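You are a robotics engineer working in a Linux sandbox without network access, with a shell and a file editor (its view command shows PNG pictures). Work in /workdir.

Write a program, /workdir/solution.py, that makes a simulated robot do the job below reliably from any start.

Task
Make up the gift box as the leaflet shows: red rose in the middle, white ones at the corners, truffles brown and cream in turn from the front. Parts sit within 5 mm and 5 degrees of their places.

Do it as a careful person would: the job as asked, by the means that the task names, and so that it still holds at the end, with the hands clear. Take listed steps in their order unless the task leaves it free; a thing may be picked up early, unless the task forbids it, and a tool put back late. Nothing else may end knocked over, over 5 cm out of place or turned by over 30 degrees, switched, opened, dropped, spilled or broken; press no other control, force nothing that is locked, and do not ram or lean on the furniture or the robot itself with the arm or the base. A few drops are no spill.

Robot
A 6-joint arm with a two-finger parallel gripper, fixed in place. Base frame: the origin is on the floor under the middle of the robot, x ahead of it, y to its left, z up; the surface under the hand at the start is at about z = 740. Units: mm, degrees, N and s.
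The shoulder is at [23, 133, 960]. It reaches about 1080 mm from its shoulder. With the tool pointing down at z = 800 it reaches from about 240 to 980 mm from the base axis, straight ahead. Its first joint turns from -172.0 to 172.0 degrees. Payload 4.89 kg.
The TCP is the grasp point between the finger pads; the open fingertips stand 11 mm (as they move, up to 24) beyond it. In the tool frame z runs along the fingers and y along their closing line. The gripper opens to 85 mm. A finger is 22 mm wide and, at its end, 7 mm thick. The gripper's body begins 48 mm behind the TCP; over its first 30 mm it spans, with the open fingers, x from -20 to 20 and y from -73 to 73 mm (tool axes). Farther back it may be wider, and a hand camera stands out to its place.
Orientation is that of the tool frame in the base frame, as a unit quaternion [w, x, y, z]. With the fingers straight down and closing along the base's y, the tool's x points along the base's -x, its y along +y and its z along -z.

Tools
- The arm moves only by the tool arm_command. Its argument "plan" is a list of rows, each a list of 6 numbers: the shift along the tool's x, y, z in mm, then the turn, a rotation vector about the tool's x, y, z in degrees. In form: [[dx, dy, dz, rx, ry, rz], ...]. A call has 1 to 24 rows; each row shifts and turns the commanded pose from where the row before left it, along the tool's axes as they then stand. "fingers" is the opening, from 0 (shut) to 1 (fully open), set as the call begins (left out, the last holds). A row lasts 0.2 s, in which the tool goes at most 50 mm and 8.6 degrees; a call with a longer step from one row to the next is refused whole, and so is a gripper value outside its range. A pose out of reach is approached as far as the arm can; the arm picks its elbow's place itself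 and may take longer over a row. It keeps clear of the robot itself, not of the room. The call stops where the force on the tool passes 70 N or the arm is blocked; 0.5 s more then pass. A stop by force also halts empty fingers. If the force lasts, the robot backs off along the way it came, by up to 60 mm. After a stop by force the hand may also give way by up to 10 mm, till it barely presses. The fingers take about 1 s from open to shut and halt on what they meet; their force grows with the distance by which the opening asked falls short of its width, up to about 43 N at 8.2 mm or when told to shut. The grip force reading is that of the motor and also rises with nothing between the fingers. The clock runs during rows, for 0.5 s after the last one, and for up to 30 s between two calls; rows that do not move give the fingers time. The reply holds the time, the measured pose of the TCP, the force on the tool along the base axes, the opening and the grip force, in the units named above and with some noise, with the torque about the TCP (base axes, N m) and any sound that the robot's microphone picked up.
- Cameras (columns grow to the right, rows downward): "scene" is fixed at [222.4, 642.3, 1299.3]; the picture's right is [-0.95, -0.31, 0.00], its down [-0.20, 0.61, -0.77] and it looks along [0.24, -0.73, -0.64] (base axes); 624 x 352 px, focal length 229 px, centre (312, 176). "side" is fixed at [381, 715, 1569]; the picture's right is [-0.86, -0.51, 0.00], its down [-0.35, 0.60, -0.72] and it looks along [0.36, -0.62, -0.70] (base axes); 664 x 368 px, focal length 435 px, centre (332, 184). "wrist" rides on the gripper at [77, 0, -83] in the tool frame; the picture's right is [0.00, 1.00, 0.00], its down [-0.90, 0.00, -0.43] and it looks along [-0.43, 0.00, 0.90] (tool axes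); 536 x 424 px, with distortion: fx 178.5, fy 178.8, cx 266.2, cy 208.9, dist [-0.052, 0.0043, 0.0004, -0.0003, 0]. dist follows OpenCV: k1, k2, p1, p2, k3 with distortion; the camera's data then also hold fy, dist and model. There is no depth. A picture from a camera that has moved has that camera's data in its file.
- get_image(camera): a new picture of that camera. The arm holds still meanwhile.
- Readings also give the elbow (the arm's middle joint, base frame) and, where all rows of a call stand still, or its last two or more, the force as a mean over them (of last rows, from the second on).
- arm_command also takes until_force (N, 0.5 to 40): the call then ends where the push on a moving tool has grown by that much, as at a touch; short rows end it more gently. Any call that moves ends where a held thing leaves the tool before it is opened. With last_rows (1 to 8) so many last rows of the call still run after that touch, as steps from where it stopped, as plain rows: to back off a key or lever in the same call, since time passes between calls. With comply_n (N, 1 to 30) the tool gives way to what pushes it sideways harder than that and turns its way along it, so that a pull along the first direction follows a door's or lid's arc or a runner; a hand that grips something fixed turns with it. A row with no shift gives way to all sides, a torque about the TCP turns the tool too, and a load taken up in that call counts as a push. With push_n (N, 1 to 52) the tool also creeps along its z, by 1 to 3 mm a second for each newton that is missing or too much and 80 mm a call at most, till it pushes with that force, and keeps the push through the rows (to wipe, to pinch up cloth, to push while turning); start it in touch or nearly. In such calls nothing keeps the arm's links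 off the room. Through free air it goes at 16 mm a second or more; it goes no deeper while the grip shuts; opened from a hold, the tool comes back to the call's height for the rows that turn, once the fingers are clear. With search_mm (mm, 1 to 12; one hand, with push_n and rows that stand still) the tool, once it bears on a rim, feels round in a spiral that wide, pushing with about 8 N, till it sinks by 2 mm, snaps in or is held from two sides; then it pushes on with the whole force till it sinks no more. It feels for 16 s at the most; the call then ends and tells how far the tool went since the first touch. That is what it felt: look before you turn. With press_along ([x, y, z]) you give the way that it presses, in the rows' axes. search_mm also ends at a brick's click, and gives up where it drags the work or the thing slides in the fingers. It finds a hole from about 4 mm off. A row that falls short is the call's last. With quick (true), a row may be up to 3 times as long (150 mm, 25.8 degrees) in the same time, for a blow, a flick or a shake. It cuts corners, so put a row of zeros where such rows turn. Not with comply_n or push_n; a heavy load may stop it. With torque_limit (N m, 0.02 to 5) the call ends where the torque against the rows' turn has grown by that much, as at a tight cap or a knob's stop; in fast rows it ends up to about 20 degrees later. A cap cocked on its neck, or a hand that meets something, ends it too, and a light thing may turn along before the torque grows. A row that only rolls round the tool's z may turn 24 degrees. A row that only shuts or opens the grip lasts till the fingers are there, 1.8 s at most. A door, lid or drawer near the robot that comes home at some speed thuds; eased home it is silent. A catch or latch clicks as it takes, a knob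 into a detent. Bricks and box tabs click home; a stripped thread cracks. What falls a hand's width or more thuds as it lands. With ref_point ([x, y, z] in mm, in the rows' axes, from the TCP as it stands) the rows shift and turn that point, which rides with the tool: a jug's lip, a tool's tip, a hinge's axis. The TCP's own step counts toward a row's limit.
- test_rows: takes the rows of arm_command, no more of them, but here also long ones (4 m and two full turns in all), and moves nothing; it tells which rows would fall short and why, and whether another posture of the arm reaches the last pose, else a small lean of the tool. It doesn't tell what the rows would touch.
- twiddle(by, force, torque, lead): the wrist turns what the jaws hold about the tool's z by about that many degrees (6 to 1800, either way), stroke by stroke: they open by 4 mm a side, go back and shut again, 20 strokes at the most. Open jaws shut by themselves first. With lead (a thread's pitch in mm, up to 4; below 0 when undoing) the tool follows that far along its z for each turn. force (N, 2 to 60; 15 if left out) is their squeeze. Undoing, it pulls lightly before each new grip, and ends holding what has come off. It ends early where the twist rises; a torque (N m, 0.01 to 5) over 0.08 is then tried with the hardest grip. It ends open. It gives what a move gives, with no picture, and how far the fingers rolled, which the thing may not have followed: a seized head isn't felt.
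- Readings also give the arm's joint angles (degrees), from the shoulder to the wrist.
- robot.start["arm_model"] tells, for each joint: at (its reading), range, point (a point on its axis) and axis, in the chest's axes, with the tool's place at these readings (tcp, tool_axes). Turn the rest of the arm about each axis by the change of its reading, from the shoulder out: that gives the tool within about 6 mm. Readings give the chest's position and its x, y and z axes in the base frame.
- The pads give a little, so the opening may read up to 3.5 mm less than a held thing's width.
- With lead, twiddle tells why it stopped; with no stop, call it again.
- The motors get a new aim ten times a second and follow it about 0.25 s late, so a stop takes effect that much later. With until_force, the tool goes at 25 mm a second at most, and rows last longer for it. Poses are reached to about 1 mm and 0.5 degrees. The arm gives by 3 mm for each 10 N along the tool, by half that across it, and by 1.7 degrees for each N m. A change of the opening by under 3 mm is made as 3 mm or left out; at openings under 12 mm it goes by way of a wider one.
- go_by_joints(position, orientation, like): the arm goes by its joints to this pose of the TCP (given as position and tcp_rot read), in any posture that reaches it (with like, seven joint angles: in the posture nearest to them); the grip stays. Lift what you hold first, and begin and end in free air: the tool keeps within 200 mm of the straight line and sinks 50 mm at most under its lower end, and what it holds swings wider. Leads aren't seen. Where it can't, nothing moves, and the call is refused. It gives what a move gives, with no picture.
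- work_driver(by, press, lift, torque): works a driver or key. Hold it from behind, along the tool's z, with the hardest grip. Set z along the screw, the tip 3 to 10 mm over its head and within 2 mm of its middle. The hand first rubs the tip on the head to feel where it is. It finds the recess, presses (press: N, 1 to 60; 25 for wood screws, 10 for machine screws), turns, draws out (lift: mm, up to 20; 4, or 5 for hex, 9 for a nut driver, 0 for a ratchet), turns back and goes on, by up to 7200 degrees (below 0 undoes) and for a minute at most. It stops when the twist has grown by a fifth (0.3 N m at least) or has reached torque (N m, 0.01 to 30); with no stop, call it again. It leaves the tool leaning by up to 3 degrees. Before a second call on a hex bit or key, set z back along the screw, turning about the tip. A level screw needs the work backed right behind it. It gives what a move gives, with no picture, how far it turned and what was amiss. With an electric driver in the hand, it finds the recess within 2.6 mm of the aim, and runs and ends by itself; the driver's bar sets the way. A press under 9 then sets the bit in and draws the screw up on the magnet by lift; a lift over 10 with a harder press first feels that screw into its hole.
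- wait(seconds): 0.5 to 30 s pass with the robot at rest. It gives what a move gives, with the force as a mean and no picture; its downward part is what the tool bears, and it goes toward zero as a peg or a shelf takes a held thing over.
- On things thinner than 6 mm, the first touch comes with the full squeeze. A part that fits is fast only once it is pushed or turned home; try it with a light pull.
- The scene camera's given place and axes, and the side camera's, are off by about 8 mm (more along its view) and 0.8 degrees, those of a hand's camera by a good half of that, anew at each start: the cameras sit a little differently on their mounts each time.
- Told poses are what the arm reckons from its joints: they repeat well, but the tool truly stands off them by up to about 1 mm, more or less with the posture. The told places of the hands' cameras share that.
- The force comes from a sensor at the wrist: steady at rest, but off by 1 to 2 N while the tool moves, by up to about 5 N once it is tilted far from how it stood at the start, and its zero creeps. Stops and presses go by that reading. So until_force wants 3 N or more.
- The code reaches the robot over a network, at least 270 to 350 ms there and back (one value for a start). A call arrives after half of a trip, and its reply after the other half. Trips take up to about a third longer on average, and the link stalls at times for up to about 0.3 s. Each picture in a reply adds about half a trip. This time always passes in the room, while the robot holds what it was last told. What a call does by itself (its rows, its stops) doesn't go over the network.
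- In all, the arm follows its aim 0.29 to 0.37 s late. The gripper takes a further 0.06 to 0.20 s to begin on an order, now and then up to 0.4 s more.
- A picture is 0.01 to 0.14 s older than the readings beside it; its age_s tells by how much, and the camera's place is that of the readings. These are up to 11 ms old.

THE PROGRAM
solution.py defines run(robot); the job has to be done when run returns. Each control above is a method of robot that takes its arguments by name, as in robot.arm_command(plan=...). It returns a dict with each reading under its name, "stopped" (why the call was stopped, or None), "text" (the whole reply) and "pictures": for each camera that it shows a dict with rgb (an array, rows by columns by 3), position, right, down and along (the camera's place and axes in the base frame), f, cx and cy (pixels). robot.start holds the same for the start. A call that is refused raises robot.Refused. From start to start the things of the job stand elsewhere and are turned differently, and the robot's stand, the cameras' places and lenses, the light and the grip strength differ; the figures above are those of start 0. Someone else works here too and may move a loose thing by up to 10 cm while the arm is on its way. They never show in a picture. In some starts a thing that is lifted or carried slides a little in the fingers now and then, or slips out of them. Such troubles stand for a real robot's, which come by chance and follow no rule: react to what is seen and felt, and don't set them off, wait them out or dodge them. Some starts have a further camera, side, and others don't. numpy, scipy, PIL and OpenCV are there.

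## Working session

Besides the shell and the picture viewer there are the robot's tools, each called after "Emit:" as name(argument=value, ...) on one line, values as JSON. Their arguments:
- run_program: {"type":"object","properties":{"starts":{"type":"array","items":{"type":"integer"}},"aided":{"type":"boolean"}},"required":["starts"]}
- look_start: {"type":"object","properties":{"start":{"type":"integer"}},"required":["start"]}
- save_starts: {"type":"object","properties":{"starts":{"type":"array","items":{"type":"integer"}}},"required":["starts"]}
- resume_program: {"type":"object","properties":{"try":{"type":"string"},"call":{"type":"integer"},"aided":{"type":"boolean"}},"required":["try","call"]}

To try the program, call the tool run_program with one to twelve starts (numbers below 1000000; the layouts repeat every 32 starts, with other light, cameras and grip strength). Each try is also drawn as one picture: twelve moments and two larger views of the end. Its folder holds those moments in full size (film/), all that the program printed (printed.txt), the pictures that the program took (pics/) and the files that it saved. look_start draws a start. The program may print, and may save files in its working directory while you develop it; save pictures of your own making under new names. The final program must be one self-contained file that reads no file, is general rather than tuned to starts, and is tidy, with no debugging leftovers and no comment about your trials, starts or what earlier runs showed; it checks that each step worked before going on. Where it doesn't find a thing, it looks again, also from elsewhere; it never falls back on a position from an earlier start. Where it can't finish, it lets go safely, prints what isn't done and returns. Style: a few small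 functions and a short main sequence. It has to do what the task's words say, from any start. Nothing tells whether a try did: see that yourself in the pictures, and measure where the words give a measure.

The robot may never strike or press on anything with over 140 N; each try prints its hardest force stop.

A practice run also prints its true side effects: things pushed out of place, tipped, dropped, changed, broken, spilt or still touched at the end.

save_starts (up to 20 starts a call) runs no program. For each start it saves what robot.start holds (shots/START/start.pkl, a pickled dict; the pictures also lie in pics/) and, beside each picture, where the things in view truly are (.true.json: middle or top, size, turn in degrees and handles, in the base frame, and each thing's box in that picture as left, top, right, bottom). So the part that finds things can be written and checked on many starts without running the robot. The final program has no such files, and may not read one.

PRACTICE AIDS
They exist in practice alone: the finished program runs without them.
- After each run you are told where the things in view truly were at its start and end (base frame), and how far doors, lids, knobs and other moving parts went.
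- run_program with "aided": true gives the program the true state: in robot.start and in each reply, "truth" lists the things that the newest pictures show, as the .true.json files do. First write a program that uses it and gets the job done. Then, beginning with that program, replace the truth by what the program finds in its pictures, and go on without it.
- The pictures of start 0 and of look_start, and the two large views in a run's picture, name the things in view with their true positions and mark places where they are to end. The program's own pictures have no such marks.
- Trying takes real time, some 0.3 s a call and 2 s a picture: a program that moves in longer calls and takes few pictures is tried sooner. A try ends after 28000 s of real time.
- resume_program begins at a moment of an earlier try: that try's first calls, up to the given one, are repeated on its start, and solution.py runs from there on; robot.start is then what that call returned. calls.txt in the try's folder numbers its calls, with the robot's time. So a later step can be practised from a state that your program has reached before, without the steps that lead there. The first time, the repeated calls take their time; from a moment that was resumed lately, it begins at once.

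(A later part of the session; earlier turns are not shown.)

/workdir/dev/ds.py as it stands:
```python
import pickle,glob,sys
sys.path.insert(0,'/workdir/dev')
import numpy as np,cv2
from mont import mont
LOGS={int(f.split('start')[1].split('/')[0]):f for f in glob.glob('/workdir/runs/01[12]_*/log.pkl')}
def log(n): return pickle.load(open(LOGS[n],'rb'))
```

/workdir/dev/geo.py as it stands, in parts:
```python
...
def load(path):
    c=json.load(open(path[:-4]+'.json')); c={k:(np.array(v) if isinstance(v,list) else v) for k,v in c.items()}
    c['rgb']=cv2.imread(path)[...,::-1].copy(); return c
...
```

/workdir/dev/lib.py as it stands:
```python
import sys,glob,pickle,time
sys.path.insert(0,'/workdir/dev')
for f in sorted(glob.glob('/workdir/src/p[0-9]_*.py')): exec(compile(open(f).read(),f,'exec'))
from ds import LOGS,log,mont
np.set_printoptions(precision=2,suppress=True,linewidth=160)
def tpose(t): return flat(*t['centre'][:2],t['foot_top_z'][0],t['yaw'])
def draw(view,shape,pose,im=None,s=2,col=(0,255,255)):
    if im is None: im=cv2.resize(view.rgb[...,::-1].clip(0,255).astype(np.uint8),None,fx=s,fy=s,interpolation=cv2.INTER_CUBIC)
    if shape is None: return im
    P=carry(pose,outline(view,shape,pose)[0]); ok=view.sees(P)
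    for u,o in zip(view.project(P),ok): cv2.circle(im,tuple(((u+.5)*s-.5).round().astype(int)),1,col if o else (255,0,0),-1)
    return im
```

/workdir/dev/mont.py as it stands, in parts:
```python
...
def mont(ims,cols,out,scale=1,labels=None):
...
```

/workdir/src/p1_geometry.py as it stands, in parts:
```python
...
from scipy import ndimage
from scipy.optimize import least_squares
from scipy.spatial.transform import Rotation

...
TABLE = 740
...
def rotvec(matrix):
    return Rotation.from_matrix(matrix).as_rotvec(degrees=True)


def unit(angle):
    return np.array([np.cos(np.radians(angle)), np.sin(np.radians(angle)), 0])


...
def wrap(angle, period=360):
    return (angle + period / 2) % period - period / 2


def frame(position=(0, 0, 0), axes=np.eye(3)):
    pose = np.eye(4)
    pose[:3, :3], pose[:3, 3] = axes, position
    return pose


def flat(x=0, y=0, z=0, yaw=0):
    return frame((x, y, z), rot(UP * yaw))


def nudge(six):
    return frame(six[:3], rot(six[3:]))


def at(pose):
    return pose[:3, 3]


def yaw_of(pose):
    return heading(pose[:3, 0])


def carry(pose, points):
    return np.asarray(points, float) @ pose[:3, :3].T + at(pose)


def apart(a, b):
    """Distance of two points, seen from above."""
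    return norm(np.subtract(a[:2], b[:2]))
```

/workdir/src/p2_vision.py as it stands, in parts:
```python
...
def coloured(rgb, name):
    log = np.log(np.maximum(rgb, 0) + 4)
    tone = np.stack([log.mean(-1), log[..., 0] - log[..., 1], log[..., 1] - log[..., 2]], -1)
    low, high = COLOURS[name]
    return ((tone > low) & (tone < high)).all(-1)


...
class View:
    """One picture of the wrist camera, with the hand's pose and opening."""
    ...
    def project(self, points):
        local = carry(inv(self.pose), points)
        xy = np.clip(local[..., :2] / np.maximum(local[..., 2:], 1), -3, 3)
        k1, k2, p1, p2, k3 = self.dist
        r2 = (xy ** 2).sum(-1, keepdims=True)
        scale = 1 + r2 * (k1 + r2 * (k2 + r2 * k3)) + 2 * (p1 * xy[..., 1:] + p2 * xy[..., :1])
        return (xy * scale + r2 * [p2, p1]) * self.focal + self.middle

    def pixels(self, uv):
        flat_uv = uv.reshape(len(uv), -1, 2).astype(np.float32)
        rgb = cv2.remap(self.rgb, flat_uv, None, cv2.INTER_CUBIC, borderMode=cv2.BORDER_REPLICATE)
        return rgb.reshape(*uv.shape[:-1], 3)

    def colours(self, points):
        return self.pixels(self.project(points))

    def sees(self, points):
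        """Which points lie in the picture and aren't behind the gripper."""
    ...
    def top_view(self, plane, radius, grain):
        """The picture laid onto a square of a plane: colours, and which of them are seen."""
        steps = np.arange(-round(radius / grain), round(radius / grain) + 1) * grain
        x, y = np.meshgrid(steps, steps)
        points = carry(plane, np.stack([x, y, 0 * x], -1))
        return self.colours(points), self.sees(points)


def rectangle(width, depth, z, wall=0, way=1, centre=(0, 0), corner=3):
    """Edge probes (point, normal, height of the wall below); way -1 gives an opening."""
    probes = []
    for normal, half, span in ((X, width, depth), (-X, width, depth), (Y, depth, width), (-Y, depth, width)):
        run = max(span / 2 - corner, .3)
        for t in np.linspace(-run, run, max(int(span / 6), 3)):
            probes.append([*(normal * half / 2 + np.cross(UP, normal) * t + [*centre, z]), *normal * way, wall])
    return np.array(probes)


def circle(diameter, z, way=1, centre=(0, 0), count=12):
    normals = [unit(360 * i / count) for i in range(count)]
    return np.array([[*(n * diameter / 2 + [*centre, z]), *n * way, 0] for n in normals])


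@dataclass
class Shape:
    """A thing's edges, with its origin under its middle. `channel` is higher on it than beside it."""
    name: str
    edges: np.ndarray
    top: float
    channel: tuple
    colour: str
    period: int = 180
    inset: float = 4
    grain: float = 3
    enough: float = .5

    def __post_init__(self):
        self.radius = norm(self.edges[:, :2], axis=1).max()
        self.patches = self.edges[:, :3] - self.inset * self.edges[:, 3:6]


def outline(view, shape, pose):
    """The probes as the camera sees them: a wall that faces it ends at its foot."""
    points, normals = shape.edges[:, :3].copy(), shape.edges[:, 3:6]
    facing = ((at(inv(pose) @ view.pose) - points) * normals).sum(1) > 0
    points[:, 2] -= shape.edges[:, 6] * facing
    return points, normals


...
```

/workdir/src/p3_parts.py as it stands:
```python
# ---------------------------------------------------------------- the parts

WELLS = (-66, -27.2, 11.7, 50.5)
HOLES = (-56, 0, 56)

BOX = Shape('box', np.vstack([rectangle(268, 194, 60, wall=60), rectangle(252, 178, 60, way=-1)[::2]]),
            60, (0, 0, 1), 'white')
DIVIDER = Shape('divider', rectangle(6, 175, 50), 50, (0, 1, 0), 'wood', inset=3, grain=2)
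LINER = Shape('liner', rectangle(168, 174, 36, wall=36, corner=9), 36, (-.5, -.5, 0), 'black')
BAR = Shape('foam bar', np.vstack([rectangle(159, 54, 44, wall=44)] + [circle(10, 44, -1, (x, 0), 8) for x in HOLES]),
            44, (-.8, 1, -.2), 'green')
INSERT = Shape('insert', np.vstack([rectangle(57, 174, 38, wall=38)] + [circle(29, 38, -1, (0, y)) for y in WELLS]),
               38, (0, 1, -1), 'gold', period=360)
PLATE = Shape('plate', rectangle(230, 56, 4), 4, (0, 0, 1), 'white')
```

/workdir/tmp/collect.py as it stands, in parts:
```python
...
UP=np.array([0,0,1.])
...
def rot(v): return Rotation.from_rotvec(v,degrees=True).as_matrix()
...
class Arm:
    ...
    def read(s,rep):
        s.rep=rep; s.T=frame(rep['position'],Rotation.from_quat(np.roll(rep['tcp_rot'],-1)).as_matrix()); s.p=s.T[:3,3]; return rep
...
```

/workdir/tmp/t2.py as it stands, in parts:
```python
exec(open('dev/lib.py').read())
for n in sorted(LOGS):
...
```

```bash
cd /workdir; python3 - <<'E'
import re
s=open('src/p2_vision.py').read()
a=s.index('def rectangle'); 
s=s[:a]+'''def rectangle(width, depth, z, wall=0, way=1, centre=(0, 0), corner=3):
    """Edge probes: point, normal, height of the wall below, weight. Way -1 gives an opening."""
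    probes = []
    for normal, across, span in ((X, width, depth), (-X, width, depth), (Y, depth, width), (-Y, depth, width)):
        run, count = max(span / 2 - corner, .5), max(int(span / 7), 3)
        for t in np.linspace(-run, run, count):
            point = normal * across / 2 + np.cross(UP, normal) * t + [*centre, z]
            probes.append([*point, *normal * way, wall, 1 / count])
    return np.array(probes)


def circle(diameter, z, way=1, centre=(0, 0), count=12):
    normals = [unit(360 * i / count) for i in range(count)]
    return np.array([[*(n * diameter / 2 + [*centre, z]), *n * way, 0, .7 / count] for n in normals])


@dataclass
class Shape:
    """A thing's edges, with its origin under its middle. `channel` is higher on it than beside it."""
    name: str
    edges: np.ndarray
    top: float
    channel: tuple
    colour: str
    period: int = 180
    inset: float = 4
    grain: float = 3

    def __post_init__(self):
        self.points, self.normals, self.walls = self.edges[:, :3], self.edges[:, 3:6], self.edges[:, 6]
        self.weights = self.edges[:, 7] / self.edges[:, 7].sum()
        self.patches = self.points - self.inset * self.normals
        self.radius = norm(self.points[:, :2], axis=1).max()


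class Trace:
    """The picture's edges next to those of a shape. A wall that faces the camera ends at its foot."""

    def __init__(self, view, shape, pose, window):
        facing = ((at(inv(pose) @ view.pose) - shape.points) * shape.normals).sum(1) > 0
        self.view, self.points = view, shape.points - np.outer(shape.walls * facing, UP)
        self.seen = view.sees(carry(pose, self.points))
        uv = view.project(carry(pose, self.points))
        along = view.project(carry(pose, self.points + .5 * np.cross(UP, shape.normals))) - uv
        along /= norm(along, axis=1, keepdims=True) + 1e-9
        outward = view.project(carry(pose, self.points + .5 * shape.normals)) - uv
        self.across = along[:, ::-1] * [1, -1]
        self.across *= np.sign((outward * self.across).sum(1, keepdims=True))
        steps = np.arange(-window - 1, window + 1.01, .25)
        line = uv[:, None] + steps[:, None] * self.across[:, None]
        profile = sum(view.pixels(line + k * along[:, None]) for k in (-.8, 0, .8)) @ shape.channel / 3
        fall, steps = profile[:, :-6] - profile[:, 6:], steps[3:-3]
        best = (fall * (1 - .3 * (steps / window) ** 2))[:, 1:-1].argmax(1) + 1
        a, b, c = (fall[np.arange(len(fall)), best + k] for k in (-1, 0, 1))
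        offset = steps[best] + .25 * np.clip((c - a) / np.maximum(4 * b - 2 * a - 2 * c, 1e-6), -2, 2)
        self.uv = uv + offset[:, None] * self.across
        self.strength = np.clip(b / 5 - .4, 0, 1) * self.seen

    def misfit(self, pose):
        return ((self.view.project(carry(pose, self.points)) - self.uv) * self.across).sum(1)


LYING = np.array([30, 30, 0, 0, 0, 20.])
FREE = np.array([30, 30, 20, 3, 3, 20.])


def fit(view, shape, pose, slack=LYING, windows=(4, 2.5, 1.5)):
    """Lays a shape's edges on the picture; slack says how freely each of its six axes may give.
    Returns the pose, and its support: the share of edges and colours that bear it out."""
    free, change = np.diag(slack)[slack > 0], np.zeros((slack > 0).sum())
    for window in windows:
        trace = Trace(view, shape, pose @ nudge(change @ free), window)
        change = least_squares(lambda q: np.r_[trace.misfit(pose @ nudge(q @ free)) * trace.strength, q],
                               change, loss='cauchy', f_scale=window / 4, max_nfev=8).x
    pose = pose @ nudge(change @ free)
    weights = shape.weights * trace.seen
    agreeing = weights @ (trace.strength * (abs(trace.misfit(pose)) < 1)) / max(weights.sum(), .6)
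    tinted = weights @ coloured(view.colours(carry(pose, shape.patches)), shape.colour) / (weights.sum() + 1e-9)
    return pose, agreeing * min(1, 1.5 * tinted)


def search(view, shape, centre, radius, yaws=None, slack=LYING, count=4):
    """Fitted poses of a shape within radius of a point, with their support, the best first."""
    grain, half = shape.grain, int(shape.radius / shape.grain) + 2
    cells = round(radius / grain)
    rgb, seen = view.top_view(frame(centre + UP * shape.top), (cells + half) * grain, grain)
    slope = -np.dstack(np.gradient(cv2.GaussianBlur(rgb @ np.float32(shape.channel), (0, 0), .7))[::-1])
    slope *= (seen / (norm(slope, axis=2) + 2))[..., None]
    tint = (coloured(rgb, shape.colour) & seen).astype(np.float32)
    if yaws is None:
        yaws = np.arange(0, shape.period, 90 * grain / shape.radius)

    def match(image, points, values):
        kernel = np.zeros((2 * half + 1, 2 * half + 1, values.shape[1]), np.float32)
        np.add.at(kernel, tuple((points / grain + half).round().astype(int).T[::-1]), values)
        return cv2.matchTemplate(image, kernel, cv2.TM_CCORR)

    weights = np.sqrt(shape.weights)[:, None] / np.sqrt(shape.weights).sum()
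    scores = np.array([match(slope, shape.points @ turn, shape.normals @ turn * weights)
                       * match(tint, shape.patches @ turn, weights)
                       for turn in (rot(UP * yaw)[:2].T for yaw in yaws)])
    best, found = scores.max(0), []
    rows, columns = np.nonzero((best == ndimage.maximum_filter(best, 5)) & (best > .04))
    for i in np.argsort(-best[rows, columns])[:count]:
        offset = np.array([columns[i] - cells, rows[i] - cells, 0]) * grain
        found.append(fit(view, shape, flat(*centre + offset, yaws[scores[:, rows[i], columns[i]].argmax()]), slack))
    return sorted(found, key=lambda f: -f[1])


def calibrate(views, shape, poses):
    """The camera's offset on its mount, from views of one thing and its rough pose in each."""
    start, change = flat(*at(poses[0])[:2], TABLE, yaw_of(poses[0])), np.zeros(9)

    def placed(q):
        for view in views:
            view.pose = view.told @ nudge(q[:6])
        return start @ flat(q[6], q[7], 0, q[8])

    def errors(q):
        pose = placed(q)
        return np.concatenate([t.misfit(pose) * t.strength for t in traces] + [q[3:6]])

    poses = [p @ flat(yaw=180 * (p[:3, 0] @ start[:3, 0] < 0)) for p in poses]
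    for scale in (2, .5, .3):
        traces = [Trace(view, shape, pose, 2) for view, pose in zip(views, poses)]
        change = least_squares(errors, change, loss='cauchy', f_scale=scale).x
        poses = [placed(change)] * len(views)
    return nudge(change[:6]), poses[0]


'''
open('src/p2_vision.py','w').write(s)
s=open('src/p3_parts.py').read()
s=s.replace("rectangle(252, 178, 60, way=-1)[::2]","rectangle(252, 178, 60, way=-1)[::2]")
open('src/p3_parts.py','w').write(s)
s=open('dev/lib.py').read()
s=s.replace("P=carry(pose,outline(view,shape,pose)[0]); ok=view.sees(P)","t=Trace(view,shape,pose,1.5); P=carry(pose,t.points); ok=(abs(t.misfit(pose))<1)&(t.strength>.5)")
s=s.replace("for u,o in zip(view.project(P),ok): cv2.circle(im,tuple(((u+.5)*s-.5).round().astype(int)),1,col if o else (255,0,0),-1)","for u,o,se in zip(view.project(P),ok,t.seen): cv2.circle(im,tuple(((u+.5)*s-.5).round().astype(int)),1,col if o else (0,0,255) if se else (255,0,0),-1)")
open('dev/lib.py','w').write(s)
E
cat > tmp/t3.py <<'E'
exec(open('dev/lib.py').read())
M={}
for n in sorted(LOGS):
    L=log(n); C=[l for l in L if l[0]=='cal']; V=[View(l[3],l[1],l[2],np.eye(4)) for l in C]
    t=tpose([t for t in C[0][4] if 'box' in t['name']][0])
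    F=[search(v,BOX,at(t)+[5,-5,0],25,yaw_of(t)+np.arange(-4,5,2),FREE)[0] for v in V]
    print(n,[round(float(f[1]),2) for f in F])
    for sel in (range(8),(0,3,6,7),(0,3,6),(1,4,6)):
        m,b=calibrate([V[i] for i in sel],BOX,[F[i][0] for i in sel])
        if len(sel)==8: M[n]=m
        W=[View(l[3],l[1],l[2],m) for l in C]; R=[fit(v,BOX,b) for v in W]
        print('  ',at(m),rotvec(m[:3,:3]),'box',(at(b)-at(t))[:2],'%.2f'%(yaw_of(b)-yaw_of(t)),'spread',np.std([at(r[0])[:2] for r in R],0),'sup %.2f'%np.mean([r[1] for r in R]))
pickle.dump(M,open('tmp/mounts.pkl','wb'))
E
time python3 tmp/t3.py
```

```text
34 [0.88, 0.85, 0.55, 0.88, 0.88, 0.79, 0.9, 0.88]
   [ 3.27 -0.22 -5.5 ] [-0.28 -0.23  0.2 ] box [-1.03 -1.58] 0.17 spread [0.21 0.24] sup 0.83
   [ 1.64  0.67 -5.13] [-0.1   0.65 -1.74] box [-1.28 -1.53] 2.29 spread [0.44 0.49] sup 0.82
   [ 1.5   0.35 -5.33] [-0.15  0.87 -2.4 ] box [-1.33 -1.59] 2.96 spread [0.48 0.54] sup 0.81
   [ 3.28  0.13 -5.48] [-0.21 -0.26  0.14] box [-0.95 -1.55] 0.23 spread [0.25 0.28] sup 0.83
40 [0.88, 0.86, 0.79, 0.9, 0.9, 0.85, 0.93, 0.91]
   [ 0.52  1.25 -3.09] [-0.23  0.12 -0.25] box [-0.8  -0.16] 0.49 spread [0.11 0.15] sup 0.84
   [-0.32  1.36 -3.13] [-0.22  0.52 -1.04] box [-0.85 -0.2 ] 1.38 spread [0.25 0.16] sup 0.84
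   [-0.59  1.54 -3.04] [-0.15  0.87 -2.07] box [-0.96 -0.21] 2.45 spread [0.38 0.2 ] sup 0.83
   [ 0.56  1.56 -3.14] [-0.14 -0.01  0.  ] box [-0.75 -0.22] 0.18 spread [0.19 0.23] sup 0.84
41 [0.91, 0.88, 0.82, 0.91, 0.72, 0.88, 0.87, 0.92]
   [1.64 2.23 5.71] [-0.15  0.1   0.42] box [-2.44  0.12] -0.37 spread [0.14 0.29] sup 0.89
   [1.55 3.   5.96] [0.   0.22 0.12] box [-2.42  0.1 ] -0.05 spread [0.24 0.29] sup 0.89
   [1.15 2.89 5.87] [-0.03  0.34  0.05] box [-2.46  0.2 ] 0.04 spread [0.23 0.29] sup 0.89
   [1.68 2.54 5.6 ] [-0.06  0.13  0.19] box [-2.67 -5.95] -0.18 spread [0.22 3.47] sup 0.75
47 [0.9, 0.47, 0.87, 0.9, 0.62, 0.57, 0.66, 0.89]
   [-0.36 -0.47 -8.78] [-0.35  0.33 -0.72] box [-0.98  1.48] 0.71 spread [0.2  0.14] sup 0.88
   [-1.25  0.02 -8.52] [-0.25  0.63 -1.19] box [-1.12  1.51] 1.29 spread [0.24 0.29] sup 0.87
   [-1.82 -0.08 -8.63] [-0.25  1.24 -2.97] box [-1.26  1.44] 3.11 spread [0.31 0.55] sup 0.87
   [  1.5   -6.41 -11.96] [-0.49  0.65 -1.35] box [1.43 4.47] 1.40 spread [4.46 4.46] sup 0.72
53 [0.9, 0.88, 0.84, 0.9, 0.9, 0.84, 0.93, 0.91]
   [-0.66  1.13 -0.32] [ 0.19 -0.27  0.21] box [1.65 1.09] -0.55 spread [0.25 0.18] sup 0.89
   [-0.82  1.64 -0.07] [ 0.3  -0.15 -0.1 ] box [1.69 1.04] -0.22 spread [0.3  0.19] sup 0.89
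   [-0.66  1.68 -0.01] [ 0.3  -0.25  0.13] box [1.73 1.01] -0.48 spread [0.31 0.18] sup 0.89
   [-1.3   1.41 -0.27] [ 0.28 -0.04 -0.33] box [1.72 1.37] -0.00 spread [0.33 0.29] sup 0.88
56 [0.9, 0.9, 0.83, 0.91, 0.92, 0.86, 0.91, 0.91]
   [5.71 3.66 0.12] [ 0.12 -0.33 -0.07] box [ 1.67 -1.74] -0.07 spread [0.36 0.15] sup 0.86
   [5.74 4.19 0.4 ] [ 0.22 -0.25 -0.37] box [ 1.7  -1.71] 0.25 spread [0.47 0.2 ] sup 0.85
   [4.61 3.69 0.26] [ 0.19  0.59 -2.26] box [ 1.82 -1.45] 2.30 spread [0.57 0.29] sup 0.85
   [4.92 3.91 0.22] [ 0.22  0.16 -1.02] box [ 1.78 -1.68] 1.00 spread [0.39 0.24] sup 0.85
60 [0.93, 0.92, 0.86, 0.93, 0.93, 0.91, 0.96, 0.93]
   [-2.51  1.37 -0.09] [-0.7  0.2 -0.2] box [1.85 0.11] 0.03 spread [0.12 0.18] sup 0.92
   [-3.06  1.86  0.12] [-0.61  0.56 -1.  ] box [1.84 0.14] 0.90 spread [0.19 0.28] sup 0.92
   [-2.83  2.    0.27] [-0.59  0.28 -0.23] box [1.92 0.21] 0.08 spread [0.22 0.24] sup 0.92
   [-3.06  1.64  0.02] [-0.66  0.44 -0.71] box [1.84 0.17] 0.60 spread [0.2  0.23] sup 0.92
61 [0.93, 0.9, 0.71, 0.93, 0.92, 0.83, 0.96, 0.92]
   [ 4.73  4.75 -4.47] [ 0.53 -0.17 -0.16] box [-0.9  -3.08] 0.45 spread [0.17 6.19] sup 0.87
   [ 4.79  5.22 -4.22] [ 0.65  0.04 -0.92] box [-0.89 -3.18] 1.23 spread [0.23 4.3 ] sup 0.86
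   [ 4.8   4.98 -4.39] [ 0.56 -0.09 -0.47] box [-0.85 -3.12] 0.75 spread [0.18 2.58] sup 0.87
   [11.08  6.8  -7.4 ] [ 0.54 -1.32 -0.09] box [-1.34 -5.06] -0.47 spread [1.05 0.81] sup 0.56
real	0m12.498s
user	0m14.125s
sys	0m0.202s
```

```bash
cd /workdir; cat > tmp/t4.py <<'E'
exec(open('dev/lib.py').read())
M=pickle.load(open('tmp/mounts.pkl','rb')); ims=[];lab=[]
for n,ids in ((61,(0,2,4,5)),(47,(1,4))):
    L=log(n); C=[l for l in L if l[0]=='cal']; V=[View(l[3],l[1],l[2],M[n]) for l in C]
    t=tpose([t for t in C[0][4] if 'box' in t['name']][0]); b=fit(V[0],BOX,t)[0]; b=fit(V[3],BOX,b)[0]
    print([ (at(fit(v,BOX,b)[0])-at(b))[:2] for v in V])
    for i in ids:
        p,s=fit(V[i],BOX,b); ims.append(draw(V[i],BOX,p,s=1.5)[:450]); lab.append(f'{n} {i} {s:.2f}')
mont(ims,2,'tmp/a.png',1,lab)
E
python3 tmp/t4.py
```

```text
[array([ 0.23, -0.1 ]), array([ 0.1 , -0.01]), array([0.35, 0.23]), array([0., 0.]), array([0.13, 0.75]), array([0.08, 0.17]), array([-0.3 , 18.83]), array([ 0.13, -0.1 ])]
[array([0.04, 0.1 ]), array([0.34, 0.17]), array([ 0.26, -0.01]), array([-0.  ,  0.02]), array([0.66, 0.33]), array([ 0.11, -0.19]), array([0.37, 0.04]), array([0.24, 0.09])]
```

View /workdir/tmp/a.png

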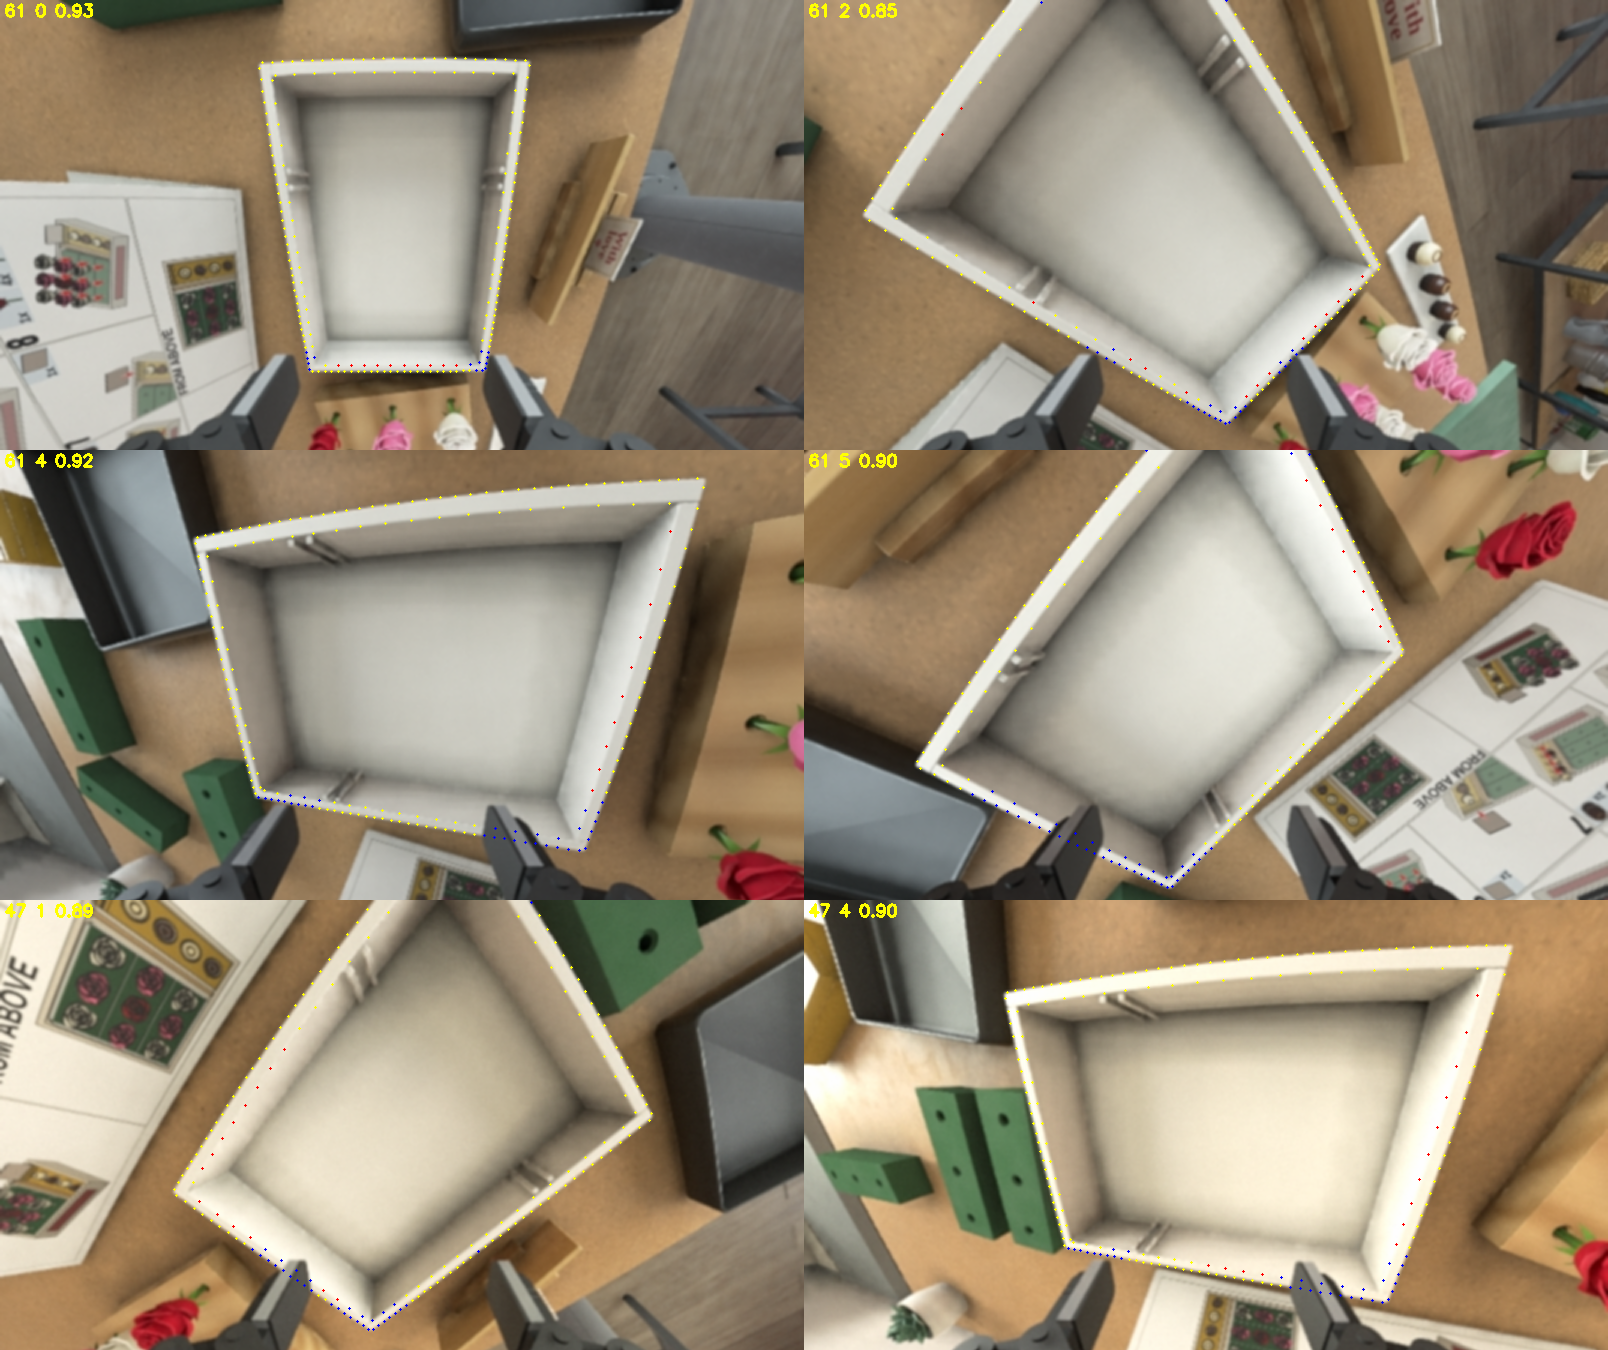

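```bash
cd /workdir; python3 - <<'E'
s=open('src/p2_vision.py').read()
s=s.replace('''LYING = np.array''','''def solve(errors, weights, guess, scale):
    """Least squares that discounts errors over scale and keeps unknowns that nothing fixes near zero."""
    error, eye = errors(guess), np.eye(len(guess))
    slope = np.array([errors(guess + 1e-3 * axis) - error for axis in eye]).T / 1e-3
    step = np.zeros(len(guess))
    for _ in range(8):
        weighted = slope.T * weights / (1 + ((error + slope @ step) / scale) ** 2)
        step = -np.linalg.solve(weighted @ slope + eye, weighted @ error + guess)
    return guess + step


LYING = np.array''')
s=s.replace('''        change = least_squares(lambda q: np.r_[trace.misfit(pose @ nudge(q @ free)) * trace.strength, q],
                               change, loss='cauchy', f_scale=window / 4, max_nfev=8).x
''','''        change = solve(lambda q: trace.misfit(pose @ nudge(q @ free)), trace.strength, change, window / 3)
''')
s=s.replace("LYING = np.array([30, 30, 0, 0, 0, 20.])\nFREE = np.array([30, 30, 20, 3, 3, 20.])","LYING = np.array([4, 4, 0, 0, 0, 4.])\nFREE = np.array([4, 4, 6, 0, 0, 4.])")
a=s.index('def calibrate')
s=s[:a]+'''def calibrate(views, shape, poses):
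    """The camera's offset on its mount, from views of one thing and its rough pose in each."""
    start, guess = flat(*at(poses[0])[:2], TABLE, yaw_of(poses[0])), np.zeros(10)

    def unpack(q):
        mount = nudge(q[:6] * [8, 8, 8, .8, .8, .8])
        for view in views:
            view.pose = view.told @ mount
        return mount, start @ flat(10 * q[6], 10 * q[7], 0, 2 * q[8]), q[9]

    def errors(q):
        _, pose, bloom = unpack(q)
        return np.concatenate([t.misfit(pose) + bloom for t in traces])

    poses = [p @ flat(yaw=180 * (p[:3, 0] @ start[:3, 0] < 0)) for p in poses]
    for scale in (8, 2, .7, .4):
        traces = [Trace(view, shape, pose, 3) for view, pose in zip(views, poses)]
        guess = solve(errors, np.concatenate([t.strength for t in traces]), guess, scale)
        mount, pose, _ = unpack(guess)
        poses = [pose] * len(views)
    return mount, pose


'''
open('src/p2_vision.py','w').write(s)
s=open('src/p1_geometry.py').read().replace("from scipy.optimize import least_squares\n","")
open('src/p1_geometry.py','w').write(s)
E
sed -i 's/for sel in (range(8),(0,3,6,7),(0,3,6),(1,4,6))/for sel in (range(8),(0,2,4,6))/' tmp/t3.py; time python3 tmp/t3.py
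cat > tmp/t2.py <<'E'
exec(open('dev/lib.py').read())
M=pickle.load(open('tmp/mounts.pkl','rb'))
for S,key in ((BOX,'box'),(DIVIDER,'divider'),(LINER,'liner'),(BAR,'foam'),(INSERT,'insert')):
  print(key)
  for n in sorted(LOGS):
    L=log(n); V=[View(l[3],l[1],l[2],M[n]) for l in L[1:6]]
    T=list({tuple(t['centre']):tpose(t) for l in L[:6] for t in l[4] if key in t['name']}.values())
    good=[0]*len(T); near=0; far=0; t0=time.time()
    for i,v in enumerate(V):
        c=np.array([*at(v.pose)[:2],746 if S is DIVIDER else 740])
        for pose,s in search(v,S,c,280):
            k=np.argmin([apart(at(t),at(pose)) for t in T]); t=T[k]; d=apart(at(t),at(pose)); a=wrap(yaw_of(pose)-yaw_of(t),S.period)
            if d<7 and abs(a)<4: good[k]=max(good[k],s)
            elif d<70: near=max(near,s)
            else: far=max(far,s)
    print('  ',n,np.array(good),'near %.2f far %.2f  %.1fs'%(near,far,time.time()-t0))
E
python3 tmp/t2.py
```

```text
34 [0.89, 0.86, 0.81, 0.87, 0.88, 0.76, 0.89, 0.88]
   [ 3.24 -0.28 -5.66] [-0.31 -0.21  0.16] box [-1.07 -1.61] 0.22 spread [0.21 0.23] sup 0.83
   [ 4.35 -0.04 -5.42] [-0.24 -0.52  0.26] box [-0.83 -1.57] -0.04 spread [0.22 0.33] sup 0.83
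40 [0.88, 0.84, 0.8, 0.9, 0.9, 0.85, 0.92, 0.91]
   [ 0.56  1.29 -3.  ] [-0.21  0.12 -0.27] box [-0.78 -0.18] 0.50 spread [0.12 0.13] sup 0.84
   [ 1.16  1.48 -2.9 ] [-0.16 -0.12 -0.05] box [-0.68 -0.37] 0.20 spread [0.17 0.21] sup 0.84
41 [0.91, 0.85, 0.82, 0.91, 0.72, 0.88, 0.87, 0.92]
   [1.61 2.26 5.76] [-0.13  0.14  0.32] box [-2.44  0.13] -0.26 spread [0.13 0.29] sup 0.89
   [1.73 2.42 5.69] [-0.09  0.07  0.48] box [-2.52 -5.91] -0.42 spread [0.21 3.54] sup 0.76
47 [0.89, 0.61, 0.86, 0.91, 0.64, 0.58, 0.65, 0.89]
   [-0.32 -0.47 -8.87] [-0.36  0.3  -0.66] box [-0.99  1.45] 0.65 spread [0.2  0.15] sup 0.88
   [-0.05 -0.67 -8.84] [-0.36  0.26 -0.87] box [-0.89  1.32] 0.81 spread [0.23 0.27] sup 0.89
53 [0.9, 0.9, 0.82, 0.9, 0.9, 0.83, 0.93, 0.91]
   [-0.74  1.16 -0.39] [ 0.19 -0.24  0.16] box [1.61 1.1 ] -0.48 spread [0.26 0.21] sup 0.89
   [ 0.04  1.29 -0.23] [ 0.2  -0.41  0.1 ] box [1.92 1.03] -0.56 spread [0.28 0.24] sup 0.89
56 [0.91, 0.9, 0.82, 0.91, 0.89, 0.83, 0.91, 0.91]
   [5.78 3.67 0.23] [ 0.14 -0.34 -0.1 ] box [ 1.69 -1.74] -0.05 spread [0.32 0.15] sup 0.85
   [6.12 3.85 0.44] [ 0.23 -0.33 -0.36] box [ 1.75 -1.8 ] 0.17 spread [0.26 0.2 ] sup 0.85
60 [0.93, 0.91, 0.83, 0.92, 0.93, 0.88, 0.96, 0.93]
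   [-2.49  1.43  0.05] [-0.68  0.2  -0.22] box [1.86 0.13] 0.05 spread [0.12 0.18] sup 0.92
   [-1.76  1.57  0.13] [-0.66 -0.   -0.13] box [2.07 0.26] -0.15 spread [0.17 0.19] sup 0.92
61 [0.93, 0.89, 0.81, 0.92, 0.91, 0.82, 0.94, 0.92]
   [ 4.75  4.72 -4.48] [ 0.53 -0.18 -0.14] box [-0.9  -3.08] 0.43 spread [0.1  0.25] sup 0.87
   [ 5.52  4.69 -4.41] [ 0.48 -0.37 -0.04] box [-0.71 -2.83] 0.20 spread [0.17 0.25] sup 0.87
box
   34 [0.91] near 0.64 far 0.28  3.1s
   40 [0.91] near 0.54 far 0.43  3.5s
   41 [0.91] near 0.64 far 0.25  3.5s
   47 [0.92] near 0.63 far 0.48  3.5s
   53 [0.93] near 0.67 far 0.53  3.3s
   56 [0.95] near 0.72 far 0.42  2.9s
   60 [0.93] near 0.72 far 0.42  3.5s
   61 [0.93] near 0.59 far 0.29  3.5s
divider
   34 [0.75] near 0.51 far 0.63  4.0s
   40 [0.98] near 0.57 far 0.75  3.7s
   41 [1.] near 0.65 far 0.81  3.7s
   47 [1.] near 0.68 far 0.85  4.0s
   53 [1.] near 0.53 far 0.70  3.9s
   56 [0.78] near 0.59 far 0.73  3.7s
   60 [1.] near 0.65 far 0.74  3.7s
   61 [1.] near 0.50 far 0.69  3.9s
liner
   34 [0] near 0.89 far 0.30  2.0s
   40 [0.86] near 0.51 far 0.63  1.9s
   41 [0.87] near 0.69 far 0.20  2.0s
   47 [0.56] near 0.95 far 0.16  2.0s
   53 [0.71] near 0.69 far 0.23  1.9s
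   56 [0.62] near 0.60 far 0.44  2.0s
   60 [0.95] near 0.69 far 0.15  2.1s
   61 [0.75] near 0.45 far 0.30  2.0s
foam
   34 [0.83 0.78 0.65] near 0.35 far 0.00  1.2s
   40 [0.84 0.85 0.88] near 0.36 far 0.23  1.1s
   41 [1.   0.95 0.91] near 0.46 far 0.07  1.1s
   47 [0.92 0.83 0.86] near 0.36 far 0.00  1.1s
   53 [0.93 0.92 0.91] near 0.40 far 0.42  1.1s
   56 [0.93 0.95 0.95] near 0.35 far 0.42  1.1s
   60 [0.99 0.96 0.92] near 0.38 far 0.14  1.2s
   61 [0.98 0.98 0.9 ] near 0.42 far 0.13  1.1s
insert
   34 [0.83] near 0.66 far 0.00  2.2s
   40 [0.83] near 0.75 far 0.00  2.2s
   41 [0.99] near 0.68 far 0.00  2.4s
   47 [0.88] near 0.60 far 0.00  2.5s
   53 [0.98] near 0.82 far 0.00  2.5s
   56 [0.82] near 0.79 far 0.00  2.6s
   60 [0.99] near 0.81 far 0.00  2.5s
   61 [0.84] near 0.63 far 0.31  2.5s
real	0m4.559s
user	0m4.519s
sys	0m0.183s
```

```bash
cd /workdir; cat > tmp/t5.py <<'E'
exec(open('dev/lib.py').read())
M=pickle.load(open('tmp/mounts.pkl','rb')); ims=[];lab=[]
S,key=DIVIDER,'divider'
for n in sorted(LOGS):
    L=log(n); V=[View(l[3],l[1],l[2],M[n]) for l in L[1:6]]
    t=[tpose(t) for l in L[:6] for t in l[4] if key in t['name']][0]; R=[]
    for i,v in enumerate(V):
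        c=np.array([*at(v.pose)[:2],746])
        R+=[(s,apart(at(t),at(pose))<7,v,pose) for pose,s in search(v,S,c,280)]
    for g in (True,False):
        s,_,v,pose=max([r for r in R if r[1]==g],key=lambda r:r[0])
        im=draw(v,S,pose,s=2.5); u=(v.project(at(pose)+UP*50)*2.5).astype(int)
        im=cv2.copyMakeBorder(im,200,200,200,200,0); ims.append(im[u[1]+50:u[1]+350,u[0]+50:u[0]+350]); lab.append(f'{n} {g} {s:.2f}')
mont(ims,4,'tmp/a.png',1,lab)
E
python3 tmp/t5.py
```

```text
(no output)
```

View /workdir/tmp/a.png

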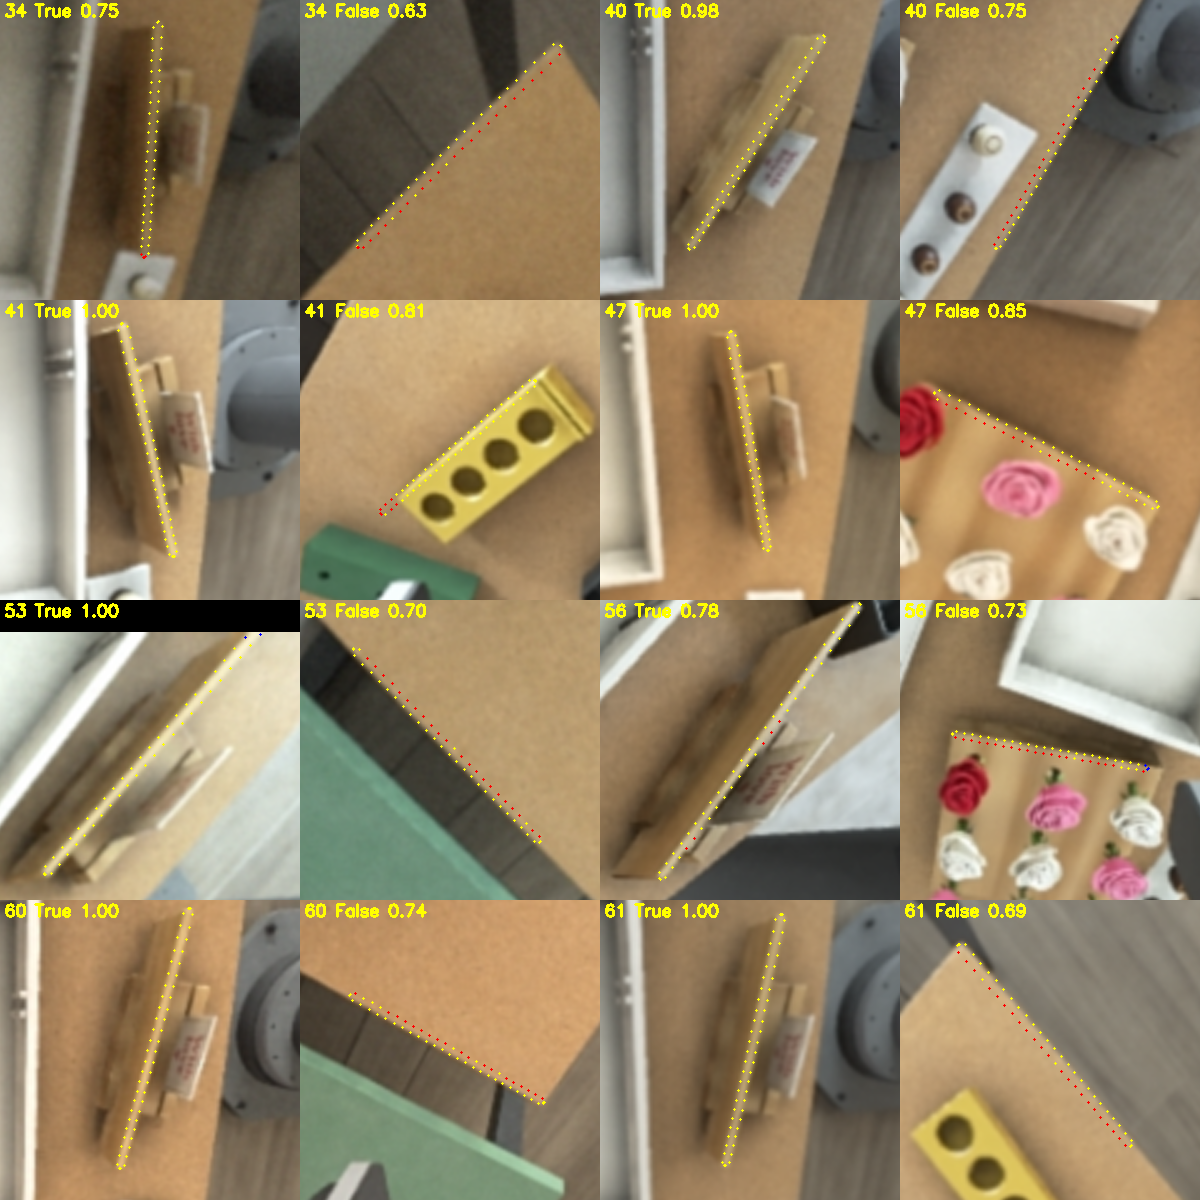

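```bash
cd /workdir; python3 - <<'E'
s=open('src/p2_vision.py').read()
s=s.replace('''    weights = shape.weights * trace.seen
    agreeing = weights @ (trace.strength * (abs(trace.misfit(pose)) < 1)) / max(weights.sum(), .6)
    tinted = weights @ coloured(view.colours(carry(pose, shape.patches)), shape.colour) / (weights.sum() + 1e-9)
    return pose, agreeing * min(1, 1.5 * tinted)
''','''    agrees = trace.strength * (abs(trace.misfit(pose)) < 1)
    tinted = coloured(view.colours(carry(pose, shape.patches)), shape.colour) & trace.seen
    by_side = shape.weights @ agrees / max(shape.weights @ trace.seen, .6)
    by_length = agrees.sum() / max(trace.seen.sum(), .4 * len(agrees))
    return pose, min(by_side, by_length) * min(1, 1.5 * tinted.sum() / max(trace.seen.sum(), 1))
''')
s=s.replace('''        found.append(fit(view, shape, flat(*centre + offset, yaws[scores[:, rows[i], columns[i]].argmax()]), slack))
''','''        pose, support = fit(view, shape, flat(*centre + offset, yaws[scores[:, rows[i], columns[i]].argmax()]), slack)
        found += [(pose, support)] + [fit(view, shape, pose @ twin, slack) for twin in shape.twins]
''')
s=s.replace("    grain: float = 3\n","    grain: float = 3\n    twins: tuple = ()\n")
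open('src/p2_vision.py','w').write(s)
s=open('src/p3_parts.py').read()
s=s.replace("36, (-.5, -.5, 0), 'black')","36, (-.5, -.5, 0), 'black', twins=(flat(yaw=90),))")
s=s.replace("'gold', period=360)","'gold', period=360, twins=(flat(y=WELLS[0] + WELLS[3], yaw=180),))")
open('src/p3_parts.py','w').write(s)
E
python3 tmp/t2.py | paste - - - - - - - - - | sed 's/near/n/g;s/far/f/g;s/ [0-9.]*s\b//g;s/\s\+/ /g'
cat > tmp/t6.py <<'E'
exec(open('dev/lib.py').read())
M=pickle.load(open('tmp/mounts.pkl','rb')); ims=[];lab=[]
for n in (34,41,47,60):
    L=log(n); l=[l for l in L if l[0]=='rose'][2]; v=View(l[3],l[1],l[2],M[n])
    best=None
    c=np.array([*at(v.pose)[:2],740])
    p,s=search(v,PLATE,c,200)[0]
    rgb,_=v.top_view(p@flat(z=4),140,.35); im=rgb[250:550,:,::-1].clip(0,255).astype(np.uint8).copy()
    for x in range(-130,131,10):
        for y in (-30,-20,20,30): cv2.drawMarker(im,(int(400+x/.35),int(150+y/.35)),(255,0,0),0,5)
    ims.append(im); lab.append(f'{n} {s:.2f}')
    l=[l for l in L if l[0]=='liner'][0]; v=View(l[3],l[1],l[2],M[n])
    p,s=search(v,LINER,np.array([*at(v.pose)[:2],740]),60)[0]
    ims.append(draw(v,LINER,p,s=3)[100:400,400:1200]); lab.append(f'{n} {s:.2f}')
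mont(ims,2,'tmp/a.png',1,lab)
E
python3 tmp/t6.py
```

```text
box 34 [0.91] n 0.64 f 0.25 40 [0.91] n 0.56 f 0.43 41 [0.91] n 0.65 f 0.25 47 [0.92] n 0.63 f 0.48 53 [0.93] n 0.67 f 0.53 56 [0.95] n 0.72 f 0.38 60 [0.93] n 0.72 f 0.42 61 [0.93] n 0.59 f 0.28 
divider 34 [0.64] n 0.48 f 0.57 40 [0.96] n 0.57 f 0.65 41 [1.] n 0.65 f 0.81 47 [1.] n 0.68 f 0.73 53 [1.] n 0.53 f 0.62 56 [0.81] n 0.62 f 0.62 60 [1.] n 0.65 f 0.66 61 [1.] n 0.50 f 0.58 
liner 34 [0.55] n 0.89 f 0.32 40 [0.86] n 0.91 f 0.63 41 [0.87] n 0.91 f 0.20 47 [0.56] n 0.95 f 0.16 53 [0.71] n 0.76 f 0.38 56 [0.65] n 0.64 f 0.44 60 [0.95] n 0.83 f 0.17 61 [0.75] n 0.90 f 0.32 
foam 34 [0.78 0.78 0.65] n 0.35 f 0.00 40 [0.84 0.84 0.88] n 0.37 f 0.19 41 [1. 0.95 0.91] n 0.46 f 0.06 47 [0.92 0.83 0.86] n 0.38 f 0.00 53 [0.93 0.92 0.91] n 0.42 f 0.42 56 [0.93 0.95 0.95] n 0.36 f 0.42 60 [0.99 0.96 0.91] n 0.39 f 0.08 61 [0.98 0.98 0.9 ] n 0.43 f 0.12 
insert 34 [0.84] n 0.67 f 0.00 40 [0.84] n 0.75 f 0.00 41 [0.99] n 0.68 f 0.00 47 [0.85] n 0.63 f 0.00 53 [0.98] n 0.82 f 0.00 56 [0.82] n 0.79 f 0.00 60 [0.99] n 0.82 f 0.00 61 [0.84] n 0.66 f 0.34 
```

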